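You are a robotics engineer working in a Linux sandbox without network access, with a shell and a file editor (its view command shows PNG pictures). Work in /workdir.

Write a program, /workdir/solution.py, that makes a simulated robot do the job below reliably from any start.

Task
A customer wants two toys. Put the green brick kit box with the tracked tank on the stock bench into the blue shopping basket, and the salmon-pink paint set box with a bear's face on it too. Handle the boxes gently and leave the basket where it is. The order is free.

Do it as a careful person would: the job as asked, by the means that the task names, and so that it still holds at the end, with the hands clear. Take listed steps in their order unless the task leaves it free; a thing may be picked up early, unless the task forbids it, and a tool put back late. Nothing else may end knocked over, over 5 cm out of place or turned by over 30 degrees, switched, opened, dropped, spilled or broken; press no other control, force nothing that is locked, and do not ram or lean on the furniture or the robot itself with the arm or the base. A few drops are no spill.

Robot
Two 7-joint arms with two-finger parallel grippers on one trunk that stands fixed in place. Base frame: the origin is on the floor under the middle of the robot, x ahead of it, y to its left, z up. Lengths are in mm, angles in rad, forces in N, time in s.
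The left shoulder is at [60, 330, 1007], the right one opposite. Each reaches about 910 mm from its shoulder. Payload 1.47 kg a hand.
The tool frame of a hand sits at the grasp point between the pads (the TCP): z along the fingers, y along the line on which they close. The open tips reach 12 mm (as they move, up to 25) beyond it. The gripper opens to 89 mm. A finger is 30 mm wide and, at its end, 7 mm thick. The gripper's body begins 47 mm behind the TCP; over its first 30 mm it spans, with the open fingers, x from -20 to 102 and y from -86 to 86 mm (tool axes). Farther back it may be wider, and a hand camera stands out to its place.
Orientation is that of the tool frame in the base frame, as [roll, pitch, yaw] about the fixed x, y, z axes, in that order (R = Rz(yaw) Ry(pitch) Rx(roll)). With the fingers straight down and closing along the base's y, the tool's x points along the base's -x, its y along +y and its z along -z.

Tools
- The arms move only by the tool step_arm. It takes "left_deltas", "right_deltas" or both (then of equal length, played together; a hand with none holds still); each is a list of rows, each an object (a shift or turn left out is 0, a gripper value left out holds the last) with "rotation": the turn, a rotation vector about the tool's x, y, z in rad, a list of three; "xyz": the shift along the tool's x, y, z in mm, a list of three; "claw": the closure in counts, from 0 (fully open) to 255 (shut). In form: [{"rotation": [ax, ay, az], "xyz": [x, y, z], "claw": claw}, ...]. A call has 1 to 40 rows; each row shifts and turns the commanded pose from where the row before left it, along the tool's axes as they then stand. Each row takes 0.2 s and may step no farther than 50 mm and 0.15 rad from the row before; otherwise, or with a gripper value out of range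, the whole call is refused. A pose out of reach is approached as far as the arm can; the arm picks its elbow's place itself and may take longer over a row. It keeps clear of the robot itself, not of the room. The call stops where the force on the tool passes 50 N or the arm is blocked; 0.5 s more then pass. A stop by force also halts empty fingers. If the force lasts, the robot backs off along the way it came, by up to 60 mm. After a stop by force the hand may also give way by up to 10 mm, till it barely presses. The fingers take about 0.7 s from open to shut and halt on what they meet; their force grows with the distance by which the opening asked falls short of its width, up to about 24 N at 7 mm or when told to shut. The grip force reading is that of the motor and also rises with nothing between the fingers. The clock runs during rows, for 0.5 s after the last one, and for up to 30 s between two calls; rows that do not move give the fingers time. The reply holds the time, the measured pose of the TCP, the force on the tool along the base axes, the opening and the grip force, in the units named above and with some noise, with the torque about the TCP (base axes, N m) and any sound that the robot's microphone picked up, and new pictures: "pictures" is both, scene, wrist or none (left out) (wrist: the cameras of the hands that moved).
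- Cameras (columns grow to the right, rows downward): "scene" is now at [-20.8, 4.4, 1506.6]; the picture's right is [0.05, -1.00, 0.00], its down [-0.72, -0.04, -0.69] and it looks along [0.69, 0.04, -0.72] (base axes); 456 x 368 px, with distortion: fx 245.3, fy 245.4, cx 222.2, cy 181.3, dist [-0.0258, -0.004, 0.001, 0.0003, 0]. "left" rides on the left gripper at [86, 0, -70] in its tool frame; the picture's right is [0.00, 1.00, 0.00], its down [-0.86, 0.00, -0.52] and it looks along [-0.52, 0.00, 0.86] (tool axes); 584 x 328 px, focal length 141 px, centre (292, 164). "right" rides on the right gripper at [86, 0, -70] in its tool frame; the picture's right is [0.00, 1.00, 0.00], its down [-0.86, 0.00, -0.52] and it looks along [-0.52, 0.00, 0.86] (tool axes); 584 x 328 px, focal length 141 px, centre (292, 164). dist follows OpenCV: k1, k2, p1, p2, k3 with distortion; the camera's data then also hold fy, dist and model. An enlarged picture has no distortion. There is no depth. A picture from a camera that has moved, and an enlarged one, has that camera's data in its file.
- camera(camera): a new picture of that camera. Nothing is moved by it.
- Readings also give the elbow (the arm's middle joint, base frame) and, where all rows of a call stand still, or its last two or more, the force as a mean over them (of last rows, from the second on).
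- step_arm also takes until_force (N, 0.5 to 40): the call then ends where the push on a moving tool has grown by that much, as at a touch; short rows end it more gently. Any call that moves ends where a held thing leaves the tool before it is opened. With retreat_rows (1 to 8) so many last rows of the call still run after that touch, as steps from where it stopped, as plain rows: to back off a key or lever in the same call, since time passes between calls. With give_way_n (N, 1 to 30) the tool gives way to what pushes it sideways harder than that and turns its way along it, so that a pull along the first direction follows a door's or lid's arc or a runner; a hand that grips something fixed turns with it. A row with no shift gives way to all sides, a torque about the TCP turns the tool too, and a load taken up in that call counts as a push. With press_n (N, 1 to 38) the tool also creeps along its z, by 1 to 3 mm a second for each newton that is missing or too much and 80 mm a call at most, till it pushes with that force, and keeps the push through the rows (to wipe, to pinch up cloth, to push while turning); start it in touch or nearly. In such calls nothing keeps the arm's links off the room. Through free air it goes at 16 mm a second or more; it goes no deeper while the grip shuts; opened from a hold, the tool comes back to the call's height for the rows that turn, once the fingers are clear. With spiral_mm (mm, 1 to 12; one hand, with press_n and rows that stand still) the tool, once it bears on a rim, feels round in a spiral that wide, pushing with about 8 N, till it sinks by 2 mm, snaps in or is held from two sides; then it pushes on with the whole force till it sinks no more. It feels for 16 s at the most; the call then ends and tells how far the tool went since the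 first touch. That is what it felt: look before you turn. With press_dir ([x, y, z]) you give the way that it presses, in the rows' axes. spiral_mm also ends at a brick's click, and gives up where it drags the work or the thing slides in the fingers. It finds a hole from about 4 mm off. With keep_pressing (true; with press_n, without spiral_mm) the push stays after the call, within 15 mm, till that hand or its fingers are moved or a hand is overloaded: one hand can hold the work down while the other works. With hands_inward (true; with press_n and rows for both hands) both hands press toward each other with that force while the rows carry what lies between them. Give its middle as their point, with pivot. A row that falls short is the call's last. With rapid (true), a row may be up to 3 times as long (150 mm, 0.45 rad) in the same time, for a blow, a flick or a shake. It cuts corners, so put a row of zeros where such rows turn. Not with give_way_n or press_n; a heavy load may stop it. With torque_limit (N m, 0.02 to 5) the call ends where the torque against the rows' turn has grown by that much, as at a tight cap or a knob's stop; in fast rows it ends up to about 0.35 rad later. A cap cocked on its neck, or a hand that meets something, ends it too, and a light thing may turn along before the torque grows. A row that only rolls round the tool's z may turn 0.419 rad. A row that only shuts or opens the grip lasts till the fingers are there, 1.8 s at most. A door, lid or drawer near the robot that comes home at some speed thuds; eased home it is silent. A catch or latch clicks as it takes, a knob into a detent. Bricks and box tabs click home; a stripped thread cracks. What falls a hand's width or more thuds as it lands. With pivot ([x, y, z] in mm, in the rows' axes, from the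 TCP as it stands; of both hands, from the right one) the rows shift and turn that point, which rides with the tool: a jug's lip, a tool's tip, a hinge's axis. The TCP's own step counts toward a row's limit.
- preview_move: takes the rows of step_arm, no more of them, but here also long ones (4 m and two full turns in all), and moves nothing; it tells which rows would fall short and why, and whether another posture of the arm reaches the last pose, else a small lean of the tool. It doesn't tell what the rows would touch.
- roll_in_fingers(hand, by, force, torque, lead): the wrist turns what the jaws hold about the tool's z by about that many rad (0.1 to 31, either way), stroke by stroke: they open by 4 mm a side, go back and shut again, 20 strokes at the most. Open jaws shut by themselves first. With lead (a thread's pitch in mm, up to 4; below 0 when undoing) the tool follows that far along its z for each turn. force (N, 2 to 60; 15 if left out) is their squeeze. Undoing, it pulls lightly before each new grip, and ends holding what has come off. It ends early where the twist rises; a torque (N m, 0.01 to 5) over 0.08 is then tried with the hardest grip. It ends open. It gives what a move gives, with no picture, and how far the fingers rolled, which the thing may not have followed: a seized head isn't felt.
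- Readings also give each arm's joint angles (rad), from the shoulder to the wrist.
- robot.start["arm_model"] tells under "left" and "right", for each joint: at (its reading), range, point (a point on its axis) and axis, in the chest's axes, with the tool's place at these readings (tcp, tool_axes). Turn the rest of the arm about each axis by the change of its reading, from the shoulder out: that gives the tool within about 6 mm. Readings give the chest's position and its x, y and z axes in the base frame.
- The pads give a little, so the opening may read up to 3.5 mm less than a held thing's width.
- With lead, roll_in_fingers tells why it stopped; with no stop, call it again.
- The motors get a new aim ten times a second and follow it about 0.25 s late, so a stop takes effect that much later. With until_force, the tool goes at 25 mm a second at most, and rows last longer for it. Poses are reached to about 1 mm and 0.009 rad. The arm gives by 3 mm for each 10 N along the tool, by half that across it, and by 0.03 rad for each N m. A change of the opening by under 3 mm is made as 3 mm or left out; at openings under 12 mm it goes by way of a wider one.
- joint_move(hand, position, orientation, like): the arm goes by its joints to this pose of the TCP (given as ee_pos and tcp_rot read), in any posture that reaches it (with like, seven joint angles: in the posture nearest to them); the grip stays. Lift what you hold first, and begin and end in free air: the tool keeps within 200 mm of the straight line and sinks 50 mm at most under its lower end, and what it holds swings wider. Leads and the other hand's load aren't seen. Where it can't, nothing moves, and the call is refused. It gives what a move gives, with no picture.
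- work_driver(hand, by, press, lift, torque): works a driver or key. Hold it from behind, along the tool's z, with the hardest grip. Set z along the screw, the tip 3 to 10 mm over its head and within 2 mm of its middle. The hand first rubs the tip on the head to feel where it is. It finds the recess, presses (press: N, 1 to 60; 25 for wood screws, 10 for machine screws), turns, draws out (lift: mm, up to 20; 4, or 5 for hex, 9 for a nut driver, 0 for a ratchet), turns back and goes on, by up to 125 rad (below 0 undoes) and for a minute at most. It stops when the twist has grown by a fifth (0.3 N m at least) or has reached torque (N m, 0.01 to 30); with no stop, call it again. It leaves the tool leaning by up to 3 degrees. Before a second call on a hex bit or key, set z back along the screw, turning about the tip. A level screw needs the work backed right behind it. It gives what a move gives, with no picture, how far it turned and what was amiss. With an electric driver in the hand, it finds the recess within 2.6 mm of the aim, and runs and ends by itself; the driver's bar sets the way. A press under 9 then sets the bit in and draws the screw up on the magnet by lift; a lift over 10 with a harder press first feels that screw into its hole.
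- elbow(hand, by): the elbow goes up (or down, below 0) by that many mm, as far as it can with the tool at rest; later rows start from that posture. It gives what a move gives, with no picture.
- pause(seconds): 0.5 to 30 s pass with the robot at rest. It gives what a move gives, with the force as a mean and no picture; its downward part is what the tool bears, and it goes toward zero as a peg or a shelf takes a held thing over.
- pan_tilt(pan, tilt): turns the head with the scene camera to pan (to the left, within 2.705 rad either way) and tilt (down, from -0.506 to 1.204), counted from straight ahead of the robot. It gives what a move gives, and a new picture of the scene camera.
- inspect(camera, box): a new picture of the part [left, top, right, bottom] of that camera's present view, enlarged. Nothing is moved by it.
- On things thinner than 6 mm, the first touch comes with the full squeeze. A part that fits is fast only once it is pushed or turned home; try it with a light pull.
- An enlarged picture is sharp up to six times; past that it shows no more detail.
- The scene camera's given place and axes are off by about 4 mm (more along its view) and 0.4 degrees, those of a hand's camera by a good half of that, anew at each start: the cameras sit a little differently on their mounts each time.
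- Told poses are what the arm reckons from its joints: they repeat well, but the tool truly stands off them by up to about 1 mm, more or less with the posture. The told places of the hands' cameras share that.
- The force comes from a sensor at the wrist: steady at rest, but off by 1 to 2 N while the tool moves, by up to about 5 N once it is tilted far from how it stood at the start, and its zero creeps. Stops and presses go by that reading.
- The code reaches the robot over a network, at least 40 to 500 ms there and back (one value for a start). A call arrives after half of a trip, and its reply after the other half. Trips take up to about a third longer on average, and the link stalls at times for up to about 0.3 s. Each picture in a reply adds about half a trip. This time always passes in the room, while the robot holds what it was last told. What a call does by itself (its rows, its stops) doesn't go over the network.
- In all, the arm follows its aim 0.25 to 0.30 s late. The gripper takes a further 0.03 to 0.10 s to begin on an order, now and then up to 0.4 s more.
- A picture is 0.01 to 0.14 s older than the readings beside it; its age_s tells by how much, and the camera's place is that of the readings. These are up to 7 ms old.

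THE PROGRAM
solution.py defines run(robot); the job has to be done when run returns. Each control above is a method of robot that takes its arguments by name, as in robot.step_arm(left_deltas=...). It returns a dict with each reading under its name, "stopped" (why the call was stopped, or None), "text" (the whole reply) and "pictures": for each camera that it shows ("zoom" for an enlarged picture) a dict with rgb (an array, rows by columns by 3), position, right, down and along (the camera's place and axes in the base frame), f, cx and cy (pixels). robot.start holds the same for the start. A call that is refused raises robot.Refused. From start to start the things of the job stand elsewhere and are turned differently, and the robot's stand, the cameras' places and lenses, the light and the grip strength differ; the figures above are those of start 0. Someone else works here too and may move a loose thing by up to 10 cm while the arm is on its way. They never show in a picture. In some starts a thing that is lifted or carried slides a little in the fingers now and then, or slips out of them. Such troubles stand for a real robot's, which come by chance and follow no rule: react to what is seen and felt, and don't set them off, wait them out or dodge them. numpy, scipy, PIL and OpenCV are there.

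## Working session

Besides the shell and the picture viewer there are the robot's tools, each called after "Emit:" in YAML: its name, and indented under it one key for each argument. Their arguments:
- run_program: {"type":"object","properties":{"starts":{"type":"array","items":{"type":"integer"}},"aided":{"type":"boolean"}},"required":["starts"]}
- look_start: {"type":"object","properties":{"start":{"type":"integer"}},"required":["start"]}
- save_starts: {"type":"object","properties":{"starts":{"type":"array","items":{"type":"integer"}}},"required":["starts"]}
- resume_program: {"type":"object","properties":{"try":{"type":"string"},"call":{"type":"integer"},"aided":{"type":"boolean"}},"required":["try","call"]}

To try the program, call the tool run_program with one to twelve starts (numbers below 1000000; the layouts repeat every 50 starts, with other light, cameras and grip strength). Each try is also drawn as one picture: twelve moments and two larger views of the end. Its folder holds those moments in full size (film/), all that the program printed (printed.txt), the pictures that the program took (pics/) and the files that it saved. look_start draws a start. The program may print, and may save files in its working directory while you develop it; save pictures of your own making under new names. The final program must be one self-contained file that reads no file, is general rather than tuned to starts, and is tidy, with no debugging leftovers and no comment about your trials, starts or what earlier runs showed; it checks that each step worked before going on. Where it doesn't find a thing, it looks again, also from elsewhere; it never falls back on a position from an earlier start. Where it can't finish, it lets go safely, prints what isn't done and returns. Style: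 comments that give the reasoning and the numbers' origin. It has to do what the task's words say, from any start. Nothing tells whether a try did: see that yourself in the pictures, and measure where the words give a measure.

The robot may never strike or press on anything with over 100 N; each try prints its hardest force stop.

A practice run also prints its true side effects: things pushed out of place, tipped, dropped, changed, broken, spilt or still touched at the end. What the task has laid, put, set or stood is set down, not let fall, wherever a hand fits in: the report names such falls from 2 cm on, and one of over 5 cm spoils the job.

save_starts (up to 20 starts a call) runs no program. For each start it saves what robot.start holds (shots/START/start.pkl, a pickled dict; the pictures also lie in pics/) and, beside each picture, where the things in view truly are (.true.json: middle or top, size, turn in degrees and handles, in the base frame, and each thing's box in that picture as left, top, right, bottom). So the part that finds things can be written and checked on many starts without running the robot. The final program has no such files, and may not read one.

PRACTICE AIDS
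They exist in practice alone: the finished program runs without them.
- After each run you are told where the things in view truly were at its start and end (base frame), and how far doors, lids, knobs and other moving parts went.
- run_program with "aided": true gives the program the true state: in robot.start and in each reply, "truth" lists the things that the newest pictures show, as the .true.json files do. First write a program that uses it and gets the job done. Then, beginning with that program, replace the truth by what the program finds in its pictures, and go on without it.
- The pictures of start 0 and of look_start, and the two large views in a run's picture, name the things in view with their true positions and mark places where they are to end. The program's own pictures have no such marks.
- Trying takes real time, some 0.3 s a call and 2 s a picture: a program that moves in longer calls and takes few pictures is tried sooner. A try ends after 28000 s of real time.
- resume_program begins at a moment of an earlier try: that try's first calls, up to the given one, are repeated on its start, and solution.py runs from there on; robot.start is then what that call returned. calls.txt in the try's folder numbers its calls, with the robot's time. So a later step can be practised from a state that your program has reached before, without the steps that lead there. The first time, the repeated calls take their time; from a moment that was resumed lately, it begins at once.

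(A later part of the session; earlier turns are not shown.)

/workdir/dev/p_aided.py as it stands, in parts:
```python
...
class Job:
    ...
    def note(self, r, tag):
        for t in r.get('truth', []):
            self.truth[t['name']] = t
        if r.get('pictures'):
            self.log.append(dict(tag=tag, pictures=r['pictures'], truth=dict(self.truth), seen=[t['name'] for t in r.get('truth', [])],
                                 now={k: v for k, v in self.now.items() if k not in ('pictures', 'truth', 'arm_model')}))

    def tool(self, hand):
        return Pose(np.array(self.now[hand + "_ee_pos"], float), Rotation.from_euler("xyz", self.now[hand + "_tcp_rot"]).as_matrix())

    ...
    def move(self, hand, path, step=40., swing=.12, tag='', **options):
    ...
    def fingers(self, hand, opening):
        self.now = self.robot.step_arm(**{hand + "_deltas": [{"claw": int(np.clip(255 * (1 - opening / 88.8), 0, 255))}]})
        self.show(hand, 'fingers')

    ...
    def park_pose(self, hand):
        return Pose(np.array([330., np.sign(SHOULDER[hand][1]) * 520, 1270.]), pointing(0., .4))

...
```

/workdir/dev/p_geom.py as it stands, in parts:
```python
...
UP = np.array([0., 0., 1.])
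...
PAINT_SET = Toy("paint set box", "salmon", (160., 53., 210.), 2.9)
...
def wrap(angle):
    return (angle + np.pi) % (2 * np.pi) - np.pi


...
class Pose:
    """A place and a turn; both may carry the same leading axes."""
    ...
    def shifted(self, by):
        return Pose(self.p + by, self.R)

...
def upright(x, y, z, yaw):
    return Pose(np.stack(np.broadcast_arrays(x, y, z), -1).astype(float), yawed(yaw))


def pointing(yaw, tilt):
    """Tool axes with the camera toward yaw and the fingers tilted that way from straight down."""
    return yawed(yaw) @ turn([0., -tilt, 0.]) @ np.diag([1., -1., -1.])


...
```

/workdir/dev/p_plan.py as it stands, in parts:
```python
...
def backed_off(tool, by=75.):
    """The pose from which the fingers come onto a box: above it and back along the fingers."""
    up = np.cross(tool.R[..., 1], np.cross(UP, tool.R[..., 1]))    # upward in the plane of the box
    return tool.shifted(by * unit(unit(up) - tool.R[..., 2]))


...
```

Emit:
run_program:
  starts: [0,7]
  aided: true

```text
start 0: the program ran to its end; ended at 99 s after 56 calls; force stops 0; side effects: none; picture: runs/005_start0/film.png
truly, at the start (base frame, mm): brick kit box middle [568.0, -272.0, 900.0], turned -178.0 degrees; shopping basket middle [819.0, -45.0, 908.0], turned 179.0 degrees; craft kit box middle [695.0, 316.0, 905.0], turned 19.0 degrees
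truly, at the end (base frame, mm): brick kit box middle [811.0, -95.0, 903.0], turned 179.0 degrees; shopping basket middle [819.0, -45.0, 908.0], turned 179.0 degrees; craft kit box middle [744.0, 10.0, 908.0], turned -1.0 degrees
truly, parts that move: right basket handle turns from 0 (shut) to 97 (open) degrees: -0 at the start, -0 to -0 on the way, -0 at the end; left basket handle turns from 0 (shut) to 97 (open) degrees: -0 at the start, -0 to -0 on the way, -0 at the end; top bench drawer unit drawer slides from 0 (shut) to 475 (open) mm: 0 at the start, 0 to 0 on the way, 0 at the end
.0, 903.0], 179.0, 0), ('shopp', [819.0, -45.0, 908.0], 179.0, 0), ('craft', [695.0, 316.0, 905.0], 19.0, 0)]
every row is in reach
  70.4 lift       [667.9, 307.0, 1008.3] F [-1.1, 0.3, 1.4] T [0.0, -0.18, -0.05] w 52.4 23.8 q [-0.5, 0.2, 0.6, 1.9, -0.5, 0.7, 0.7]  []
  73.9 up         [635.4, 307.1, 1260.8] F [-1.4, -0.4, -2.6] T [0.06, -0.11, -0.01] w 52.4 23.5 q [-0.5, -0.1, 0.6, 1.5, -0.2, 1.1, 0.5]  []
        up salmon [('brick', [811.0, -95.0, 903.0], 179.0, 0), ('shopp', [819.0, -45.0, 908.0], 179.0, 0), ('craft', [672.0, 313.0, 1155.0], 20.0, 8)]
  77.2 over       [673.1, 34.3, 1263.8] F [-2.2, -2.2, -2.0] T [0.29, -0.06, 0.29] w 52.4 23.6 q [-0.1, 0.3, 0.8, 1.3, -0.7, 1.0, 0.8]  []
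        over salmon [('brick', [811.0, -95.0, 903.0], 179.0, 0), ('shopp', [819.0, -45.0, 908.0], 179.0, 0), ('craft', [725.0, 18.0, 1166.0], 0.0, 18)]
        over salmon [('brick', [811.0, -95.0, 903.0], 179.0, 0), ('shopp', [819.0, -45.0, 908.0], 179.0, 0), ('craft', [725.0, 18.0, 1166.0], 0.0, 18)]
  88.6 down       [727.0, 10.9, 1023.7] F [-1.0, -1.0, -1.1] T [0.15, -0.22, 0.06] w 52.4 23.1 q [0.1, 0.7, 0.7, 1.2, -0.8, 1.0, 0.9] stopped in row 10 (left hand): the force on the tool changed by as much as was asked; the commanded pose now lies on the row's line, as far along as the tool got []
   height left 26.505096775561242
        down salmon [('brick', [811.0, -95.0, 903.0], 179.0, 0), ('shopp', [819.0, -45.0, 908.0], 179.0, 0), ('craft', [747.0, 10.0, 911.0], -1.0, 2)]
  89.8 fingers    [726.8, 11.7, 1023.4] F [-1.2, -0.7, 0.4] T [0.1, -0.14, 0.05] w 64.8 0.0 q [0.1, 0.7, 0.7, 1.2, -0.8, 1.0, 0.9]  []
  91.2 off        [711.8, 11.8, 1082.2] F [-1.2, -0.7, 0.4] T [0.1, -0.16, 0.05] w 64.8 0.0 q [0.1, 0.6, 0.7, 1.1, -0.8, 1.1, 0.8]  []
  93.2 off        [683.1, 13.8, 1186.1] F [-1.6, -1.1, 0.2] T [0.15, -0.19, 0.08] w 64.8 0.1 q [0.2, 0.6, 0.7, 0.8, -0.7, 1.4, 0.7]  []
        off salmon [('brick', [811.0, -95.0, 903.0], 179.0, 0), ('shopp', [819.0, -45.0, 908.0], 179.0, 0), ('craft', [744.0, 10.0, 908.0], -1.0, 0)]
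  95.2 fingers    [683.1, 13.9, 1186.2] F [-1.5, -1.1, 0.3] T [0.15, -0.18, 0.09] w 88.7 0.1 q [0.2, 0.6, 0.7, 0.8, -0.7, 1.4, 0.7]  []
  99.1 park       [327.3, 518.6, 1271.9] F [-1.3, -1.0, 0.2] T [0.14, -0.18, 0.06] w 88.7 0.1 q [-0.5, -0.6, -0.2, 1.8, 0.1, 1.6, -0.6]  []
   ERR 3.5860842154082526
        after salmon [('brick', [811.0, -95.0, 903.0], 179.0, 0), ('shopp', [819.0, -45.0, 908.0], 179.0, 0), ('craft', [744.0, 10.0, 908.0], -1.0, 0)]

start 7: the program ran to its end; ended at 130 s after 89 calls; force stops 0; side effects: none; picture: runs/005_start7/film.png
truly, at the start (base frame, mm): brick kit box middle [478.0, -302.0, 900.0], turned -141.0 degrees; shopping basket middle [878.0, 14.0, 908.0], turned 88.0 degrees; craft kit box middle [458.0, 249.0, 905.0], turned 170.0 degrees
truly, at the end (base frame, mm): brick kit box middle [874.0, -18.0, 903.0], turned -121.0 degrees; shopping basket middle [878.0, 14.0, 908.0], turned 88.0 degrees; craft kit box middle [434.0, 253.0, 905.0], turned 169.0 degrees
truly, parts that move: left basket handle turns from 0 (shut) to 97 (open) degrees: -0 at the start, -0 to -0 on the way, -0 at the end; right basket handle turns from 0 (shut) to 97 (open) degrees: -0 at the start, -0 to -0 on the way, -0 at the end; top bench drawer unit drawer slides from 0 (shut) to 475 (open) mm: 0 at the start, 0 to 0 on the way, 0 at the end
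908.0], 88.0, 0), ('craft', [443.0, 252.0, 905.0], 170.0, 0)]
 111.6 fingers    [379.9, 263.1, 1100.8] F [-0.2, 0.2, -0.4] T [-0.03, -0.05, -0.01] w 77.8 0.0 q [-0.4, -1.2, 0.4, 2.7, 0.6, 1.0, -0.5]  []
 112.7 low        [393.8, 261.1, 1059.5] F [-0.2, -0.1, -0.2] T [0.01, -0.05, 0.02] w 77.8 0.1 q [-0.4, -1.1, 0.5, 2.8, 0.7, 0.9, -0.5]  []
        low salmon [('brick', [874.0, -18.0, 903.0], -121.0, 0), ('shopp', [878.0, 14.0, 908.0], 88.0, 0), ('craft', [443.0, 252.0, 905.0], 170.0, 0)]
 116.3 grip       [414.1, 256.4, 996.5] F [-0.1, 0.2, 0.0] T [-0.03, -0.03, -0.02] w 77.8 0.1 q [-0.3, -1.0, 0.6, 2.9, 0.9, 0.6, -0.6]  []
        astride salmon [('brick', [874.0, -18.0, 903.0], -121.0, 0), ('shopp', [878.0, 14.0, 908.0], 88.0, 0), ('craft', [443.0, 252.0, 905.0], 170.0, 0)]
 118.4 fingers    [413.8, 256.7, 996.7] F [-0.2, 0.2, -0.1] T [-0.03, -0.01, -0.02] w 52.6 27.5 q [-0.3, -1.0, 0.6, 2.9, 0.9, 0.6, -0.6]  []
        shut salmon [('brick', [874.0, -18.0, 903.0], -121.0, 0), ('shopp', [878.0, 14.0, 908.0], 88.0, 0), ('craft', [443.0, 251.0, 905.0], 170.0, 0)]
every row is in reach
 120.6 lift       [414.8, 257.0, 1013.2] F [-0.4, 0.4, 2.2] T [0.0, -0.02, 0.01] w 52.6 27.7 q [-0.3, -1.0, 0.6, 2.8, 0.8, 0.7, -0.6]  []
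 122.0 up         [414.9, 256.5, 1084.8] F [-0.4, 0.3, 0.0] T [-0.03, -0.06, -0.02] w 0.0 22.0 q [-0.4, -1.0, 0.5, 2.7, 0.7, 0.9, -0.5] stopped in row 5 (left hand): the held thing left the tool; the commanded pose is now the measured one []
TROUBLE up
 123.6 after      [415.0, 256.7, 1084.7] F [-0.4, 0.0, -0.4] T [0.0, -0.08, 0.0] w 0.0 22.7 q [-0.4, -1.0, 0.5, 2.6, 0.7, 0.9, -0.5]  []
        trouble salmon [('brick', [874.0, -18.0, 903.0], -121.0, 0), ('shopp', [878.0, 14.0, 908.0], 88.0, 0), ('craft', [434.0, 253.0, 905.0], 169.0, 0)]
 125.4 fingers    [415.0, 256.7, 1084.7] F [-0.4, 0.1, -0.4] T [-0.02, -0.09, -0.01] w 88.9 0.1 q [-0.4, -1.0, 0.5, 2.6, 0.7, 0.9, -0.5]  []
 126.7 away       [382.8, 262.3, 1178.2] F [-0.4, 0.1, -0.3] T [-0.01, -0.07, 0.0] w 88.9 0.0 q [-0.4, -1.1, 0.3, 2.4, 0.6, 1.2, -0.4]  []
 127.6 fingers    [382.9, 262.4, 1179.3] F [-0.5, 0.3, 0.0] T [-0.04, -0.06, -0.02] w 88.9 0.0 q [-0.4, -1.1, 0.3, 2.4, 0.5, 1.2, -0.4]  []
 129.9 park       [329.7, 520.8, 1270.1] F [-0.3, -0.2, -0.1] T [0.03, -0.05, 0.02] w 88.9 0.1 q [-0.6, -0.6, -0.1, 1.8, 0.2, 1.6, -0.7]  []
        after salmon [('brick', [874.0, -18.0, 903.0], -121.0, 0), ('shopp', [878.0, 14.0, 908.0], 88.0, 0), ('craft', [434.0, 253.0, 905.0], 169.0, 0)]
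```

```bash
cd /workdir; for s in 0 7; do echo == $s; sed -e "s/('shopp[^)]*)//; s/: the force on the tool changed.*/ FORCE/" runs/005_start$s/printed.txt | cut -c1-210; done
```

```text
== 0
   2.8 park       [330.0, 520.0, 1269.8] F [-0.7, -0.7, 0.2] T [0.11, -0.1, 0.05] w 88.7 0.0 q [-0.5, -0.6, -0.2, 1.8, 0.2, 1.6, -0.6]  []
   5.6 park       [330.0, -520.2, 1269.9] F [-0.1, 0.1, 0.0] T [-0.01, -0.01, -0.01] w 88.7 0.1 q [-0.5, -0.6, -0.2, 1.8, 0.2, 1.6, -0.6]  []
        survey zoom [('brick', [568.0, -272.0, 900.0], -178.0, 0), , ('craft', [695.0, 316.0, 905.0], 19.0, 0)]
PLAN brick kit box 3.9 tilt 38.0 [ -0.   0. 187.] askew 0.0 [[0.0, 0.0], [0.0, 20.0]] [ 6. 49.  0.]
  17.0 hover      [532.0, -274.4, 1090.1] F [-0.5, 0.2, 0.0] T [-0.02, -0.07, -0.02] w 88.7 0.1 q [-0.4, -0.5, 0.5, 2.4, 0.4, 0.6, -0.2]  []
        hover green [('brick', [568.0, -272.0, 900.0], -178.0, 0), , ('craft', [695.0, 316.0, 905.0], 19.0, 0)]
        hover green [('brick', [568.0, -272.0, 900.0], -178.0, 0), , ('craft', [695.0, 316.0, 905.0], 19.0, 0)]
  18.2 fingers    [532.0, -274.5, 1090.2] F [-0.4, 0.3, 0.0] T [-0.03, -0.03, -0.02] w 84.0 0.1 q [-0.4, -0.5, 0.5, 2.4, 0.4, 0.6, -0.2]  []
  19.2 low        [547.5, -272.0, 1049.0] F [-0.5, 0.2, 0.2] T [-0.01, -0.05, -0.03] w 84.0 0.0 q [-0.5, -0.4, 0.6, 2.4, 0.4, 0.4, -0.2]  []
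        low green [('brick', [568.0, -272.0, 900.0], -178.0, 0), , ('craft', [695.0, 316.0, 905.0], 19.0, 0)]
  22.6 grip       [568.0, -272.0, 987.1] F [-0.4, 0.1, 0.3] T [-0.02, -0.02, -0.02] w 84.0 0.0 q [-0.5, -0.3, 0.7, 2.5, 0.3, 0.2, -0.1]  []
        astride green [('brick', [568.0, -272.0, 900.0], -178.0, 0), , ('craft', [695.0, 316.0, 905.0], 19.0, 0)]
  24.6 fingers    [567.6, -271.8, 987.6] F [0.3, 0.3, 0.1] T [0.02, -0.52, 0.0] w 59.7 23.8 q [-0.5, -0.3, 0.6, 2.5, 0.3, 0.2, -0.1]  []
        shut green [('brick', [568.0, -271.0, 900.0], -178.0, 0), , ('craft', [695.0, 316.0, 905.0], 19.0, 0)]
every row is in reach
  25.8 lift       [567.5, -272.4, 1001.3] F [-0.8, -0.2, -4.1] T [0.04, -0.11, 0.02] w 59.3 24.4 q [-0.5, -0.3, 0.7, 2.5, 0.4, 0.2, -0.2]  []
  29.3 up         [570.7, -270.9, 1251.6] F [-0.2, -0.2, -4.3] T [0.03, -0.04, 0.02] w 59.3 24.0 q [-0.6, -0.4, 0.6, 1.8, 0.2, 1.0, -0.1]  []
        up green [('brick', [570.0, -271.0, 1165.0], -178.0, 1), , ('craft', [695.0, 316.0, 905.0], 19.0, 0)]
  32.4 over       [749.8, -112.3, 1290.9] F [-1.1, 0.3, -4.1] T [-0.05, 0.02, -0.06] w 59.3 23.5 q [-0.2, 0.4, 0.8, 1.2, -0.8, 0.8, 0.8]  []
        over green [('brick', [778.0, -103.0, 1208.0], 178.0, 20), , ('craft', [695.0, 316.0, 905.0], 19.0, 0)]
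        over green [('brick', [778.0, -103.0, 1208.0], 178.0, 20), , ('craft', [695.0, 316.0, 905.0], 19.0, 0)]
  45.9 down       [811.7, -94.8, 995.0] F [-0.6, -0.3, -2.2] T [0.05, -0.06, 0.04] w 59.3 23.7 q [-0.0, 0.8, 0.7, 1.1, -1.0, 0.8, 0.8] stopped in row 11 (right hand) FORCE
   height left 1.9021420493057803
        down green [('brick', [811.0, -95.0, 903.0], 179.0, 0), , ('craft', [695.0, 316.0, 905.0], 19.0, 0)]
  47.1 fingers    [811.7, -94.8, 995.3] F [-0.3, 0.0, 0.1] T [0.0, -0.03, 0.01] w 72.0 0.1 q [-0.0, 0.8, 0.7, 1.1, -1.0, 0.8, 0.8]  []
  48.7 off        [792.7, -95.1, 1051.2] F [-0.3, 0.1, -0.2] T [-0.02, -0.06, 0.0] w 72.0 0.1 q [-0.1, 0.7, 0.7, 1.1, -0.9, 0.9, 0.8]  []
  50.1 off        [755.4, -93.9, 1157.3] F [-0.7, 0.1, 0.0] T [0.0, -0.09, 0.0] w 72.0 0.0 q [-0.0, 0.6, 0.7, 1.0, -0.8, 1.1, 0.7]  []
        off green [('brick', [811.0, -95.0, 903.0], 179.0, 0), , ('craft', [695.0, 316.0, 905.0], 19.0, 0)]
  51.3 fingers    [755.6, -93.0, 1156.1] F [-0.2, 0.1, 0.0] T [0.0, -0.02, -0.01] w 88.7 0.1 q [-0.0, 0.6, 0.7, 1.0, -0.8, 1.1, 0.7]  []
  55.3 park       [330.5, -520.6, 1270.7] F [-0.1, 0.2, 0.3] T [-0.02, 0.0, -0.02] w 88.7 0.1 q [-0.7, -0.6, -0.1, 1.8, 0.2, 1.6, -0.7]  []
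        after green [('brick', [811.0, -95.0, 903.0], 179.0, 0), , ('craft', [695.0, 316.0, 905.0], 19.0, 0)]
PLAN paint set box 2.8 tilt 28.0 [-29.   0. 191.] askew 0.0 [[0.0, 10.0], [0.0, 20.0]] [ 59. -52.   0.]
  60.8 hover      [642.2, 297.7, 1096.8] F [-1.3, 0.2, -0.4] T [0.0, -0.21, -0.05] w 88.7 0.0 q [-0.5, 0.0, 0.6, 1.8, -0.3, 0.9, 0.6]  []
        hover salmon [('brick', [811.0, -95.0, 903.0], 179.0, 0), , ('craft', [695.0, 316.0, 905.0], 19.0, 0)]
        hover salmon [('brick', [811.0, -95.0, 903.0], 179.0, 0), , ('craft', [695.0, 316.0, 905.0], 19.0, 0)]
  62.1 fingers    [642.1, 297.9, 1098.1] F [-1.2, 0.0, -0.3] T [0.03, -0.19, -0.04] w 78.1 0.0 q [-0.5, 0.0, 0.6, 1.8, -0.3, 0.9, 0.6]  []
  63.1 low        [652.6, 301.0, 1054.2] F [-1.2, -0.2, -0.1] T [0.04, -0.17, -0.03] w 78.1 0.0 q [-0.5, 0.1, 0.6, 1.9, -0.4, 0.8, 0.6]  []
        low salmon [('brick', [811.0, -95.0, 903.0], 179.0, 0), , ('craft', [695.0, 316.0, 905.0], 19.0, 0)]
  66.5 grip       [667.8, 307.5, 990.9] F [-1.4, -0.1, 0.0] T [0.03, -0.19, -0.03] w 78.1 0.2 q [-0.5, 0.2, 0.6, 1.9, -0.5, 0.7, 0.8]  []
        astride salmon [('brick', [811.0, -95.0, 903.0], 179.0, 0), , ('craft', [695.0, 316.0, 905.0], 19.0, 0)]
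  68.4 fingers    [667.9, 307.1, 990.9] F [-0.9, -0.5, -0.2] T [0.0, -0.16, -0.06] w 52.4 23.7 q [-0.5, 0.2, 0.6, 1.9, -0.5, 0.7, 0.8]  []
        shut salmon [('brick', [811.0, -95.0, 903.0], 179.0, 0), , ('craft', [695.0, 316.0, 905.0], 19.0, 0)]
every row is in reach
  70.4 lift       [667.9, 307.0, 1008.3] F [-1.1, 0.3, 1.4] T [0.0, -0.18, -0.05] w 52.4 23.8 q [-0.5, 0.2, 0.6, 1.9, -0.5, 0.7, 0.7]  []
  73.9 up         [635.4, 307.1, 1260.8] F [-1.4, -0.4, -2.6] T [0.06, -0.11, -0.01] w 52.4 23.5 q [-0.5, -0.1, 0.6, 1.5, -0.2, 1.1, 0.5]  []
        up salmon [('brick', [811.0, -95.0, 903.0], 179.0, 0), , ('craft', [672.0, 313.0, 1155.0], 20.0, 8)]
  77.2 over       [673.1, 34.3, 1263.8] F [-2.2, -2.2, -2.0] T [0.29, -0.06, 0.29] w 52.4 23.6 q [-0.1, 0.3, 0.8, 1.3, -0.7, 1.0, 0.8]  []
        over salmon [('brick', [811.0, -95.0, 903.0], 179.0, 0), , ('craft', [725.0, 18.0, 1166.0], 0.0, 18)]
        over salmon [('brick', [811.0, -95.0, 903.0], 179.0, 0), , ('craft', [725.0, 18.0, 1166.0], 0.0, 18)]
  88.6 down       [727.0, 10.9, 1023.7] F [-1.0, -1.0, -1.1] T [0.15, -0.22, 0.06] w 52.4 23.1 q [0.1, 0.7, 0.7, 1.2, -0.8, 1.0, 0.9] stopped in row 10 (left hand) FORCE
   height left 26.505096775561242
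        down salmon [('brick', [811.0, -95.0, 903.0], 179.0, 0), , ('craft', [747.0, 10.0, 911.0], -1.0, 2)]
  89.8 fingers    [726.8, 11.7, 1023.4] F [-1.2, -0.7, 0.4] T [0.1, -0.14, 0.05] w 64.8 0.0 q [0.1, 0.7, 0.7, 1.2, -0.8, 1.0, 0.9]  []
  91.2 off        [711.8, 11.8, 1082.2] F [-1.2, -0.7, 0.4] T [0.1, -0.16, 0.05] w 64.8 0.0 q [0.1, 0.6, 0.7, 1.1, -0.8, 1.1, 0.8]  []
  93.2 off        [683.1, 13.8, 1186.1] F [-1.6, -1.1, 0.2] T [0.15, -0.19, 0.08] w 64.8 0.1 q [0.2, 0.6, 0.7, 0.8, -0.7, 1.4, 0.7]  []
        off salmon [('brick', [811.0, -95.0, 903.0], 179.0, 0), , ('craft', [744.0, 10.0, 908.0], -1.0, 0)]
  95.2 fingers    [683.1, 13.9, 1186.2] F [-1.5, -1.1, 0.3] T [0.15, -0.18, 0.09] w 88.7 0.1 q [0.2, 0.6, 0.7, 0.8, -0.7, 1.4, 0.7]  []
  99.1 park       [327.3, 518.6, 1271.9] F [-1.3, -1.0, 0.2] T [0.14, -0.18, 0.06] w 88.7 0.1 q [-0.5, -0.6, -0.2, 1.8, 0.1, 1.6, -0.6]  []
   ERR 3.5860842154082526
        after salmon [('brick', [811.0, -95.0, 903.0], 179.0, 0), , ('craft', [744.0, 10.0, 908.0], -1.0, 0)]
== 7
   2.9 park       [330.0, 520.2, 1269.9] F [0.0, -0.2, 0.0] T [0.03, 0.0, 0.02] w 88.9 0.0 q [-0.5, -0.6, -0.2, 1.8, 0.2, 1.6, -0.6]  []
   5.9 park       [329.7, -520.1, 1270.4] F [0.4, 0.1, 1.2] T [-0.01, 0.13, -0.01] w 88.9 0.0 q [-0.5, -0.6, -0.2, 1.8, 0.2, 1.6, -0.6]  []
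        survey zoom [('brick', [478.0, -302.0, 900.0], -141.0, 0), , ('craft', [458.0, 249.0, 905.0], 170.0, 0)]
PLAN brick kit box 17.1 tilt 53.0 [-50.   0. 197.] askew 0.0 [[0.0, 0.0], [0.0, 20.0]] [-33.   4.   0.]
  15.2 hover      [401.5, -365.5, 1093.9] F [0.5, 1.3, 0.8] T [-0.17, 0.11, -0.07] w 88.9 0.0 q [-0.2, -0.9, -0.3, 2.7, 0.7, 1.0, -1.4]  []
        hover green [('brick', [478.0, -302.0, 900.0], -141.0, 0), , ('craft', [458.0, 249.0, 905.0], 170.0, 0)]
        hover green [('brick', [478.0, -302.0, 900.0], -141.0, 0), , ('craft', [458.0, 249.0, 905.0], 170.0, 0)]
  16.8 low        [416.1, -352.0, 1056.4] F [0.4, 0.6, 1.0] T [-0.13, 0.12, -0.03] w 88.9 0.1 q [-0.1, -0.8, -0.3, 2.7, 0.8, 0.8, -1.4]  []
        low green [('brick', [478.0, -302.0, 900.0], -141.0, 0), , ('craft', [458.0, 249.0, 905.0], 170.0, 0)]
  20.4 grip       [439.1, -334.2, 996.3] F [0.2, 1.0, 0.9] T [-0.15, 0.08, -0.07] w 88.9 0.1 q [0.0, -0.7, -0.3, 2.8, 1.0, 0.6, -1.6]  []
        astride green [('brick', [478.0, -302.0, 900.0], -141.0, 0), , ('craft', [458.0, 249.0, 905.0], 170.0, 0)]
  22.5 fingers    [438.8, -334.0, 996.7] F [0.0, 1.1, 0.9] T [-0.16, 0.09, -0.03] w 59.0 27.8 q [0.0, -0.7, -0.3, 2.8, 1.0, 0.6, -1.6]  []
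        shut green [('brick', [478.0, -302.0, 900.0], -141.0, 0), , ('craft', [458.0, 249.0, 905.0], 170.0, 0)]
every row is in reach
  24.0 lift       [438.7, -333.5, 1011.4] F [0.4, 0.8, -3.5] T [-0.24, 0.21, -0.06] w 59.0 27.4 q [0.0, -0.7, -0.3, 2.8, 0.9, 0.7, -1.6]  []
  27.6 up         [438.1, -334.4, 1261.7] F [0.8, 1.2, -3.0] T [-0.34, 0.32, -0.05] w 59.0 27.5 q [-0.1, -0.7, -0.2, 2.2, 0.7, 1.2, -1.1]  []
        up green [('brick', [478.0, -301.0, 1166.0], -140.0, 0), , ('craft', [458.0, 249.0, 905.0], 170.0, 0)]
  32.1 over       [786.0, -85.2, 1279.1] F [0.8, 1.5, -2.1] T [-0.47, 0.4, -0.03] w 59.0 27.8 q [0.2, 0.5, -0.0, 1.0, 1.0, 0.8, -1.3]  []
        over green [('brick', [841.0, -32.0, 1200.0], -120.0, 19), , ('craft', [458.0, 249.0, 905.0], 170.0, 0)]
        over green [('brick', [841.0, -32.0, 1200.0], -120.0, 19), , ('craft', [458.0, 249.0, 905.0], 170.0, 0)]
  45.3 down       [847.0, -61.5, 999.5] F [0.1, 1.1, 0.0] T [-0.35, 0.3, -0.14] w 59.0 27.4 q [0.2, 1.0, -0.0, 0.8, 0.9, 0.9, -1.3] stopped in row 11 (right hand) FORCE
   height left -3.411462837330191
        down green [('brick', [874.0, -18.0, 903.0], -121.0, 0), , ('craft', [458.0, 249.0, 905.0], 170.0, 0)]
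  46.7 fingers    [847.0, -61.4, 999.7] F [0.3, 1.0, 0.6] T [-0.15, 0.07, -0.03] w 72.0 0.0 q [0.2, 1.0, -0.0, 0.8, 0.9, 0.9, -1.2]  []
  48.2 off        [833.0, -84.8, 1053.7] F [0.6, 1.6, 0.7] T [-0.2, 0.09, -0.05] w 72.0 0.1 q [0.2, 0.9, -0.0, 0.8, 0.9, 0.9, -1.2]  []
  50.3 off        [806.9, -123.8, 1150.0] F [0.3, 1.0, 0.7] T [-0.16, 0.08, -0.03] w 72.0 0.0 q [0.1, 0.7, -0.0, 0.8, 0.8, 1.1, -1.1]  []
        off green [('brick', [874.0, -18.0, 903.0], -121.0, 0), , ('craft', [458.0, 249.0, 905.0], 170.0, 0)]
  52.5 fingers    [806.7, -125.2, 1151.2] F [0.3, 1.1, 0.4] T [-0.14, 0.05, -0.05] w 88.9 0.1 q [0.1, 0.7, -0.0, 0.8, 0.8, 1.1, -1.1]  []
  56.4 park       [330.9, -521.2, 1270.8] F [0.0, 1.1, 0.5] T [-0.13, 0.04, -0.06] w 88.9 0.1 q [-0.2, -0.6, -0.3, 1.8, 0.0, 1.6, -0.5]  []
        after green [('brick', [874.0, -18.0, 903.0], -121.0, 0), , ('craft', [458.0, 249.0, 905.0], 170.0, 0)]
PLAN paint set box 11.3 tilt 38.0 [-29.   0. 197.] askew 0.0 [[0.0, 0.0], [0.0, 20.0]] [119. -10.   0.]
  61.4 hover      [394.1, 260.2, 1101.6] F [-0.5, -0.4, -0.2] T [0.05, -0.08, 0.05] w 88.9 0.0 q [-0.3, -1.1, 0.4, 2.6, 0.6, 0.9, -0.4]  []
        hover salmon [('brick', [874.0, -18.0, 903.0], -121.0, 0), , ('craft', [458.0, 249.0, 905.0], 170.0, 0)]
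        hover salmon [('brick', [874.0, -18.0, 903.0], -121.0, 0), , ('craft', [458.0, 249.0, 905.0], 170.0, 0)]
  63.0 fingers    [394.2, 260.5, 1101.4] F [-0.3, -0.2, 0.0] T [0.03, -0.04, 0.02] w 78.1 0.1 q [-0.3, -1.1, 0.4, 2.6, 0.6, 0.9, -0.4]  []
  64.1 low        [408.5, 257.6, 1058.6] F [-0.4, -0.2, 0.0] T [0.03, -0.05, 0.03] w 78.1 0.3 q [-0.3, -1.0, 0.4, 2.7, 0.7, 0.8, -0.5]  []
        low salmon [('brick', [874.0, -18.0, 903.0], -121.0, 0), , ('craft', [458.0, 249.0, 905.0], 170.0, 0)]
  67.6 grip       [429.5, 254.0, 996.5] F [-0.4, 0.0, 0.1] T [0.01, -0.05, 0.0] w 78.1 0.1 q [-0.3, -0.9, 0.5, 2.8, 0.8, 0.5, -0.5]  []
        astride salmon [('brick', [874.0, -18.0, 903.0], -121.0, 0), , ('craft', [458.0, 249.0, 905.0], 170.0, 0)]
  69.8 fingers    [428.8, 253.8, 997.0] F [-0.6, 0.1, 0.1] T [0.01, -0.06, 0.02] w 52.6 27.6 q [-0.3, -0.9, 0.5, 2.8, 0.8, 0.5, -0.5]  []
        shut salmon [('brick', [874.0, -18.0, 903.0], -121.0, 0), , ('craft', [458.0, 249.0, 905.0], 170.0, 0)]
every row is in reach
  71.3 lift       [430.5, 254.2, 1012.5] F [-0.2, 0.1, -2.6] T [0.0, 0.02, -0.01] w 52.6 27.8 q [-0.3, -0.9, 0.5, 2.8, 0.7, 0.6, -0.5]  []
  72.9 up         [429.7, 253.8, 1103.6] F [-1.0, 0.3, -0.2] T [-0.02, -0.13, -0.01] w 0.0 20.4 q [-0.4, -1.0, 0.4, 2.6, 0.6, 0.9, -0.4] stopped in row 6 (left hand): the held thing left the tool; the commanded
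TROUBLE up
  74.5 after      [429.7, 253.8, 1103.6] F [-0.6, 0.1, -0.1] T [0.0, -0.08, 0.01] w 0.0 22.6 q [-0.4, -1.0, 0.4, 2.6, 0.6, 0.9, -0.4]  []
        trouble salmon [('brick', [874.0, -18.0, 903.0], -121.0, 0), , ('craft', [458.0, 249.0, 905.0], 170.0, 0)]
  76.3 fingers    [429.7, 253.7, 1103.6] F [-0.6, 0.1, -0.1] T [0.0, -0.08, 0.01] w 88.9 0.1 q [-0.4, -1.0, 0.4, 2.6, 0.6, 0.9, -0.4]  []
  77.6 away       [396.8, 260.7, 1197.6] F [-0.2, -0.5, -0.4] T [0.04, -0.05, 0.03] w 88.9 0.1 q [-0.4, -1.0, 0.3, 2.3, 0.5, 1.1, -0.4]  []
  78.5 fingers    [396.9, 260.2, 1197.7] F [-0.2, 0.0, -0.4] T [0.0, -0.06, 0.01] w 88.9 0.2 q [-0.4, -1.0, 0.3, 2.3, 0.5, 1.1, -0.4]  []
  80.8 park       [330.1, 519.7, 1270.8] F [-0.3, -0.2, -0.3] T [0.03, -0.07, 0.02] w 88.9 0.1 q [-0.5, -0.6, -0.2, 1.8, 0.2, 1.6, -0.6]  []
        after salmon [('brick', [874.0, -18.0, 903.0], -121.0, 0), , ('craft', [458.0, 249.0, 905.0], 170.0, 0)]
PLAN paint set box 11.3 tilt 38.0 [-29.   0. 197.] askew 0.0 [[0.0, 0.0], [0.0, 20.0]] [119. -10.   0.]
  85.9 hover      [394.7, 260.2, 1100.2] F [-0.5, -0.1, 0.1] T [0.02, -0.05, 0.02] w 88.9 0.0 q [-0.4, -1.1, 0.4, 2.6, 0.6, 0.9, -0.4]  []
        hover salmon [('brick', [874.0, -18.0, 903.0], -121.0, 0), , ('craft', [458.0, 249.0, 905.0], 170.0, 0)]
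        hover salmon [('brick', [874.0, -18.0, 903.0], -121.0, 0), , ('craft', [458.0, 249.0, 905.0], 170.0, 0)]
  87.5 fingers    [394.5, 260.4, 1100.3] F [-0.3, 0.0, 0.0] T [0.0, -0.04, 0.0] w 78.1 0.0 q [-0.4, -1.1, 0.4, 2.6, 0.6, 0.9, -0.4]  []
  88.6 low        [408.9, 258.1, 1058.3] F [-0.2, -0.1, 0.3] T [0.03, 0.01, 0.02] w 78.1 0.1 q [-0.3, -1.0, 0.5, 2.7, 0.7, 0.8, -0.5]  []
        low salmon [('brick', [874.0, -18.0, 903.0], -121.0, 0), , ('craft', [458.0, 249.0, 905.0], 170.0, 0)]
  92.2 grip       [429.9, 253.7, 996.7] F [-0.7, 0.2, -0.3] T [-0.01, -0.11, 0.0] w 78.1 0.1 q [-0.3, -0.9, 0.6, 2.8, 0.8, 0.5, -0.5]  []
        astride salmon [('brick', [874.0, -18.0, 903.0], -121.0, 0), , ('craft', [458.0, 249.0, 905.0], 170.0, 0)]
  94.3 fingers    [429.5, 253.8, 997.0] F [-0.5, -0.3, 0.0] T [0.03, -0.05, 0.02] w 52.6 27.7 q [-0.3, -0.9, 0.6, 2.8, 0.8, 0.5, -0.5]  []
        shut salmon [('brick', [874.0, -18.0, 903.0], -121.0, 0), , ('craft', [458.0, 249.0, 905.0], 170.0, 0)]
every row is in reach
  95.8 lift       [430.4, 254.0, 1012.4] F [-0.4, 0.2, -2.4] T [0.0, 0.01, -0.01] w 52.6 27.8 q [-0.3, -0.9, 0.6, 2.8, 0.8, 0.6, -0.5]  []
  97.2 up         [429.7, 253.9, 1081.5] F [0.1, 0.3, -0.4] T [-0.05, -0.03, -0.03] w 0.0 22.7 q [-0.4, -1.0, 0.5, 2.6, 0.7, 0.8, -0.5] stopped in row 4 (left hand): the held thing left the tool; the commanded 
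TROUBLE up
  98.9 after      [429.7, 254.0, 1081.5] F [-0.2, 0.1, -0.3] T [0.0, -0.06, 0.0] w 0.0 22.5 q [-0.4, -1.0, 0.5, 2.6, 0.7, 0.8, -0.5]  []
        trouble salmon [('brick', [874.0, -18.0, 903.0], -121.0, 0), , ('craft', [443.0, 252.0, 905.0], 170.0, 0)]
 100.6 fingers    [429.6, 254.0, 1081.5] F [-0.2, 0.1, -0.3] T [-0.01, -0.06, 0.0] w 88.9 0.1 q [-0.4, -1.0, 0.5, 2.6, 0.7, 0.8, -0.5]  []
 101.9 away       [397.1, 260.3, 1175.5] F [0.3, -0.2, -0.1] T [0.04, 0.02, 0.02] w 88.9 0.0 q [-0.4, -1.0, 0.3, 2.4, 0.5, 1.1, -0.4]  []
 102.8 fingers    [397.1, 260.1, 1176.0] F [-0.1, -0.1, -0.3] T [0.01, -0.05, 0.01] w 88.9 0.1 q [-0.4, -1.0, 0.3, 2.4, 0.5, 1.1, -0.4]  []
 105.2 park       [330.4, 519.9, 1269.8] F [0.2, -0.2, 0.0] T [0.03, 0.0, 0.01] w 88.9 0.1 q [-0.6, -0.6, -0.2, 1.8, 0.2, 1.6, -0.7]  []
        after salmon [('brick', [874.0, -18.0, 903.0], -121.0, 0), , ('craft', [443.0, 252.0, 905.0], 170.0, 0)]
PLAN paint set box 12.1 tilt 38.0 [-29.   0. 197.] askew 0.0 [[0.0, 0.0], [0.0, 20.0]] [119. -10.   0.]
 110.0 hover      [379.9, 262.9, 1101.1] F [-0.2, 0.0, -0.3] T [0.0, -0.05, 0.01] w 88.9 0.0 q [-0.4, -1.2, 0.4, 2.7, 0.6, 1.0, -0.5]  []
        hover salmon [('brick', [874.0, -18.0, 903.0], -121.0, 0), , ('craft', [443.0, 252.0, 905.0], 170.0, 0)]
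        hover salmon [('brick', [874.0, -18.0, 903.0], -121.0, 0), , ('craft', [443.0, 252.0, 905.0], 170.0, 0)]
 111.6 fingers    [379.9, 263.1, 1100.8] F [-0.2, 0.2, -0.4] T [-0.03, -0.05, -0.01] w 77.8 0.0 q [-0.4, -1.2, 0.4, 2.7, 0.6, 1.0, -0.5]  []
 112.7 low        [393.8, 261.1, 1059.5] F [-0.2, -0.1, -0.2] T [0.01, -0.05, 0.02] w 77.8 0.1 q [-0.4, -1.1, 0.5, 2.8, 0.7, 0.9, -0.5]  []
        low salmon [('brick', [874.0, -18.0, 903.0], -121.0, 0), , ('craft', [443.0, 252.0, 905.0], 170.0, 0)]
 116.3 grip       [414.1, 256.4, 996.5] F [-0.1, 0.2, 0.0] T [-0.03, -0.03, -0.02] w 77.8 0.1 q [-0.3, -1.0, 0.6, 2.9, 0.9, 0.6, -0.6]  []
        astride salmon [('brick', [874.0, -18.0, 903.0], -121.0, 0), , ('craft', [443.0, 252.0, 905.0], 170.0, 0)]
 118.4 fingers    [413.8, 256.7, 996.7] F [-0.2, 0.2, -0.1] T [-0.03, -0.01, -0.02] w 52.6 27.5 q [-0.3, -1.0, 0.6, 2.9, 0.9, 0.6, -0.6]  []
        shut salmon [('brick', [874.0, -18.0, 903.0], -121.0, 0), , ('craft', [443.0, 251.0, 905.0], 170.0, 0)]
every row is in reach
 120.6 lift       [414.8, 257.0, 1013.2] F [-0.4, 0.4, 2.2] T [0.0, -0.02, 0.01] w 52.6 27.7 q [-0.3, -1.0, 0.6, 2.8, 0.8, 0.7, -0.6]  []
 122.0 up         [414.9, 256.5, 1084.8] F [-0.4, 0.3, 0.0] T [-0.03, -0.06, -0.02] w 0.0 22.0 q [-0.4, -1.0, 0.5, 2.7, 0.7, 0.9, -0.5] stopped in row 5 (left hand): the held thing left the tool; the commanded 
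TROUBLE up
 123.6 after      [415.0, 256.7, 1084.7] F [-0.4, 0.0, -0.4] T [0.0, -0.08, 0.0] w 0.0 22.7 q [-0.4, -1.0, 0.5, 2.6, 0.7, 0.9, -0.5]  []
        trouble salmon [('brick', [874.0, -18.0, 903.0], -121.0, 0), , ('craft', [434.0, 253.0, 905.0], 169.0, 0)]
 125.4 fingers    [415.0, 256.7, 1084.7] F [-0.4, 0.1, -0.4] T [-0.02, -0.09, -0.01] w 88.9 0.1 q [-0.4, -1.0, 0.5, 2.6, 0.7, 0.9, -0.5]  []
 126.7 away       [382.8, 262.3, 1178.2] F [-0.4, 0.1, -0.3] T [-0.01, -0.07, 0.0] w 88.9 0.0 q [-0.4, -1.1, 0.3, 2.4, 0.6, 1.2, -0.4]  []
 127.6 fingers    [382.9, 262.4, 1179.3] F [-0.5, 0.3, 0.0] T [-0.04, -0.06, -0.02] w 88.9 0.0 q [-0.4, -1.1, 0.3, 2.4, 0.5, 1.2, -0.4]  []
 129.9 park       [329.7, 520.8, 1270.1] F [-0.3, -0.2, -0.1] T [0.03, -0.05, 0.02] w 88.9 0.1 q [-0.6, -0.6, -0.1, 1.8, 0.2, 1.6, -0.7]  []
        after salmon [('brick', [874.0, -18.0, 903.0], -121.0, 0), , ('craft', [434.0, 253.0, 905.0], 169.0, 0)]
```

```bash
cd /workdir; cat dev/p_geom.py dev/p_plan.py dev/p_aided.py > solution.py; cat >> solution.py <<'EOF'

def run(robot):
    j = Job(robot); hand='left'
    goal = j.park_pose(hand)
    j.now = robot.joint_move(hand=hand, position=goal.p.tolist(), orientation=Rotation.from_matrix(goal.R).as_euler("xyz").tolist(), like=[-.6, -.6, 0, 1.9, 0, 1.4, -.6])
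    show=j.show; j.show=lambda *a: None
    for th,s,d in [(0,0,30),(38,29,13),(38,0,13),(0,29,30),(28,29,19),(15,0,25),(53,0,3),(0,0,12),(38,29,13),(28,0,19),(0,0,30)]:
        j.note(robot.camera(camera=hand),'x'); j.log=[]
        box=j.box(PAINT_SET)
        if box is None: print('lying'); break
        yaw=wrap(2*box.pose.yaw)/2
        grip=upright(*box.pose.p,yaw)@Pose(np.array([-s,0,210.-d]),pointing(0.,np.radians(th)))
        j.move(hand,[backed_off(grip,100.)]); j.move(hand,[grip],step=15.); j.fingers(hand,0)
        z0=j.tool(hand).p[2]; out=[]
        for h in (15,30,45,45,45):
            st=j.move(hand,[grip.shifted(h*UP)],step=8.)
            out.append((j.now[hand+'_wrist_force'][2],j.now[hand+'_grip_width'],j.now[hand+'_finger_force']))
            if st: break
        if not st: j.move(hand,[grip.shifted(-5*UP)],until_force=5)
        print(th,s,d,box.pose.p[:2],'slid',round(j.tool(hand).p[2]-z0,1),'LOST' if st else '',out)
        j.fingers(hand,89); j.move(hand,[backed_off(grip,120.)])
EOF
```

```text
(no output)
```

Emit:
run_program:
  starts: [7,1,11]
  aided: true

```text
start 7: the program ran to its end; ended at 186 s after 133 calls; force stops 0; side effects: none; picture: runs/006_start7/film.png
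truly, at the start (base frame, mm): brick kit box middle [478.0, -302.0, 900.0], turned -141.0 degrees; shopping basket middle [878.0, 14.0, 908.0], turned 88.0 degrees; craft kit box middle [458.0, 249.0, 905.0], turned 170.0 degrees
truly, at the end (base frame, mm): brick kit box middle [478.0, -302.0, 900.0], turned -141.0 degrees; shopping basket middle [878.0, 14.0, 908.0], turned 88.0 degrees; craft kit box middle [460.0, 251.0, 905.0], turned 170.0 degrees; right basket handle middle [884.0, 180.0, 1021.0], turned to -0.0 degrees (shut 0.0, open 97.0); top bench drawer unit drawer middle [571.0, 160.0, 680.0], slid to 0.0 (shut 0.0, open 475.0)
truly, parts that move: top bench drawer unit drawer slides from 0 (shut) to 475 (open) mm: 0 at the start, 0 to 0 on the way, 0 at the end; right basket handle turns from 0 (shut) to 97 (open) degrees: -0 at the start, -0 to -0 on the way, -0 at the end
0 0 30 [458. 249.] slid 0.1  [(-2.4, 52.6, 27.1), (-2.6, 52.6, 27.4), (-2.4, 52.6, 27.4), (-2.4, 52.6, 27.6), (-2.3, 52.6, 26.7)]
38 29 13 [458. 249.] slid 0.1  [(-2.7, 52.6, 28.1), (-2.7, 52.6, 27.6), (-1.9, 52.6, 27.5), (-2.2, 52.6, 27.3), (-2.4, 52.6, 27.5)]
38 0 13 [458. 249.] slid -0.2  [(-2.5, 52.6, 27.9), (-2.5, 52.6, 27.9), (-2.3, 52.6, 27.1), (-2.4, 52.6, 27.5), (-2.3, 52.6, 28.0)]
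0 29 30 [459. 249.] slid 14.6  [(-0.3, 52.6, 27.5), (-2.9, 52.6, 27.6), (-2.9, 52.6, 27.7), (-2.5, 52.6, 27.9), (-2.5, 52.6, 27.5)]
28 29 19 [454. 250.] slid 0.0  [(-2.7, 52.6, 26.8), (-2.6, 52.6, 27.5), (-2.5, 52.6, 28.0), (-2.3, 52.6, 27.3), (-2.5, 52.6, 27.4)]
15 0 25 [454. 251.] slid 44.2  [(-2.7, 52.6, 27.6), (0.7, 52.6, 28.2), (1.9, 52.6, 28.1), (0.7, 52.6, 27.9), (0.2, 52.6, 28.1)]
53 0 3 [457. 251.] slid 0.1  [(-2.5, 52.6, 26.5), (-2.6, 52.6, 26.8), (-2.6, 52.6, 26.6), (-2.5, 52.6, 26.5), (-2.5, 52.6, 26.5)]
0 0 12 [457. 249.] slid -0.2  [(-3.1, 52.6, 28.2), (-2.5, 52.6, 27.5), (-2.5, 52.6, 26.9), (-2.7, 52.6, 27.4), (-2.6, 52.6, 27.5)]
38 29 13 [458. 249.] slid 0.1  [(-2.5, 52.6, 27.8), (-2.4, 52.6, 27.5), (-2.5, 52.6, 28.3), (-2.5, 52.6, 27.0), (-2.4, 52.6, 28.1)]
28 0 19 [458. 249.] slid 0.0  [(-2.7, 52.6, 25.9), (-2.6, 52.6, 26.4), (-2.5, 52.6, 26.1), (-2.7, 52.6, 25.7), (-2.7, 52.6, 26.2)]
0 0 30 [459. 249.] slid 0.5  [(-2.7, 52.6, 27.4), (-2.8, 52.6, 27.8), (-2.7, 52.6, 27.7), (-2.7, 52.6, 27.5), (-2.8, 52.6, 27.9)]

start 1: the program ran to its end; ended at 187 s after 133 calls; force stops 0; side effects: none; picture: runs/006_start1/film.png
truly, at the start (base frame, mm): brick kit box middle [843.0, -351.0, 900.0], turned 164.0 degrees; shopping basket middle [526.0, -27.0, 908.0], turned 178.0 degrees; craft kit box middle [464.0, 338.0, 905.0], turned -14.0 degrees; right basket handle middle [360.0, -20.0, 1021.0], turned to -0.0 degrees (shut 0.0, open 97.0); sticky hand toy middle [455.0, -520.0, 814.0], turned -90.0 degrees
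truly, at the end (base frame, mm): brick kit box middle [843.0, -351.0, 900.0], turned 164.0 degrees; shopping basket middle [526.0, -27.0, 908.0], turned 178.0 degrees; craft kit box middle [470.0, 339.0, 905.0], turned -14.0 degrees; right basket handle middle [360.0, -20.0, 1021.0], turned to -0.0 degrees (shut 0.0, open 97.0); sticky hand toy middle [455.0, -520.0, 814.0], turned -90.0 degrees; left basket handle middle [692.0, -34.0, 1021.0], turned to -0.0 degrees (shut 0.0, open 97.0)
truly, parts that move: right basket handle turns from 0 (shut) to 97 (open) degrees: -0 at the start, -0 to -0 on the way, -0 at the end; left basket handle turns from 0 (shut) to 97 (open) degrees: -0 at the start, -0 to -0 on the way, -0 at the end; top bench drawer unit drawer slides from 0 (shut) to 475 (open) mm: 0 at the start, 0 to 0 on the way, 0 at the end
0 0 30 [464. 338.] slid 0.3  [(-2.9, 52.4, 26.7), (-3.1, 52.4, 26.7), (-2.7, 52.4, 26.5), (-2.5, 52.4, 26.5), (-2.7, 52.4, 26.9)]
38 29 13 [465. 338.] slid 0.2  [(-1.8, 52.4, 26.8), (-1.8, 52.4, 26.9), (-2.1, 52.4, 26.7), (-1.6, 52.4, 26.3), (-1.9, 52.4, 26.4)]
38 0 13 [465. 338.] slid -0.2  [(-2.0, 52.4, 26.6), (-2.0, 52.4, 26.3), (-2.0, 52.4, 26.7), (-1.7, 52.4, 26.7), (-2.1, 52.4, 26.9)]
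0 29 30 [466. 338.] slid 0.4  [(-2.6, 52.4, 26.9), (-2.7, 52.4, 26.3), (-2.8, 52.4, 26.8), (-2.8, 52.4, 26.6), (-2.8, 52.4, 26.9)]
28 29 19 [466. 338.] slid 0.3  [(-2.5, 52.4, 26.7), (-2.1, 52.4, 26.3), (-2.1, 52.4, 26.4), (-2.1, 52.4, 26.6), (-2.3, 52.4, 26.9)]
15 0 25 [466. 337.] slid 0.0  [(-2.7, 52.4, 26.7), (-2.4, 52.4, 26.7), (-2.1, 52.4, 26.3), (-2.6, 52.4, 25.9), (-2.6, 52.4, 26.8)]
53 0 3 [467. 337.] slid 0.0  [(-1.7, 52.4, 27.0), (-2.0, 52.4, 26.8), (-2.1, 52.4, 26.8), (-1.7, 52.4, 27.1), (-1.8, 52.4, 26.3)]
0 0 12 [467. 338.] slid 0.2  [(-2.8, 52.4, 27.0), (-2.5, 52.4, 26.1), (-2.8, 52.4, 26.6), (-2.6, 52.4, 26.9), (-2.6, 52.4, 26.9)]
38 29 13 [468. 337.] slid 0.2  [(-2.1, 52.4, 26.9), (-2.1, 52.4, 26.3), (-2.0, 52.4, 26.5), (-2.3, 52.4, 26.2), (-2.0, 52.4, 27.0)]
28 0 19 [468. 337.] slid 0.1  [(-2.1, 52.4, 26.3), (-2.3, 52.4, 26.7), (-2.4, 52.4, 26.7), (-2.4, 52.4, 27.4), (-2.6, 52.4, 26.9)]
0 0 30 [469. 338.] slid -0.1  [(-2.9, 52.4, 26.0), (-2.8, 52.4, 26.3), (-3.1, 52.4, 26.4), (-3.0, 52.4, 26.4), (-2.7, 52.4, 26.5)]

start 11: the program ran to its end; ended at 233 s after 133 calls; force stops 0; side effects: none; picture: runs/006_start11/film.png
truly, at the start (base frame, mm): brick kit box middle [603.0, -379.0, 900.0], turned -17.0 degrees; shopping basket middle [607.0, -17.0, 908.0], turned 175.0 degrees; craft kit box middle [412.0, 287.0, 905.0], turned -74.0 degrees; right basket handle middle [442.0, -2.0, 1021.0], turned to -0.0 degrees (shut 0.0, open 97.0)
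truly, at the end (base frame, mm): brick kit box middle [603.0, -379.0, 900.0], turned -17.0 degrees; shopping basket middle [607.0, -17.0, 908.0], turned 175.0 degrees; craft kit box middle [413.0, 285.0, 905.0], turned -74.0 degrees; right basket handle middle [442.0, -2.0, 1021.0], turned to -0.0 degrees (shut 0.0, open 97.0)
truly, parts that move: right basket handle turns from 0 (shut) to 97 (open) degrees: -0 at the start, -0 to -0 on the way, -0 at the end; top bench drawer unit drawer slides from 0 (shut) to 475 (open) mm: 0 at the start, 0 to 0 on the way, 0 at the end
0 0 30 [412. 287.] slid 0.2  [(-2.8, 52.4, 25.7), (-2.7, 52.4, 25.8), (-2.8, 52.4, 25.2), (-2.7, 52.4, 26.0), (-2.5, 52.4, 25.2)]
38 29 13 [412. 286.] slid 0.2  [(-2.6, 52.4, 26.0), (-2.4, 52.4, 25.3), (-2.4, 52.4, 25.0), (-2.6, 52.4, 25.9), (-2.6, 52.4, 25.8)]
38 0 13 [412. 287.] slid 32.2  [(-2.3, 52.4, 25.9), (2.9, 52.4, 25.0), (-2.5, 52.4, 25.2), (-2.4, 52.4, 24.9), (-2.3, 52.4, 25.2)]
0 29 30 [413. 280.] slid 44.0  [(2.4, 52.4, 25.9), (-0.5, 52.4, 25.1), (0.0, 52.4, 25.7), (-2.5, 52.4, 26.2), (-2.4, 52.4, 26.6)]
28 29 19 [411. 292.] slid 0.2  [(-2.7, 52.4, 26.0), (-2.3, 52.4, 25.6), (-2.6, 52.4, 26.4), (-2.5, 52.4, 25.5), (-2.3, 52.4, 25.4)]
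15 0 25 [412. 292.] slid 16.3  [(1.8, 52.4, 25.0), (-2.8, 52.4, 24.9), (-2.7, 52.4, 24.4), (-2.6, 52.4, 25.1), (-2.5, 52.4, 25.9)]
53 0 3 [410. 293.] slid 0.0  [(-2.7, 52.4, 24.9), (-2.6, 52.4, 25.8), (-2.4, 52.4, 24.7), (-2.5, 52.4, 25.8), (-2.6, 52.4, 25.6)]
0 0 12 [410. 293.] slid 0.3  [(-2.3, 52.4, 25.3), (-2.3, 52.4, 25.3), (-2.7, 52.4, 25.3), (-2.4, 52.4, 25.6), (-2.4, 52.4, 25.2)]
38 29 13 [411. 292.] slid 0.2  [(-2.8, 52.4, 25.8), (-2.3, 52.4, 26.4), (-2.6, 52.4, 25.7), (-2.3, 52.4, 25.3), (-2.4, 52.4, 25.6)]
28 0 19 [411. 292.] slid 32.7  [(-2.7, 52.4, 25.6), (-0.3, 53.2, 1.4), (-2.1, 52.4, 25.4), (-2.3, 52.4, 25.4), (-2.4, 52.4, 25.8)]
0 0 30 [413. 285.] slid 0.2  [(-2.3, 52.4, 25.1), (-2.6, 52.4, 25.4), (-2.4, 52.4, 25.7), (-1.9, 52.4, 25.2), (-2.0, 52.4, 25.2)]
```

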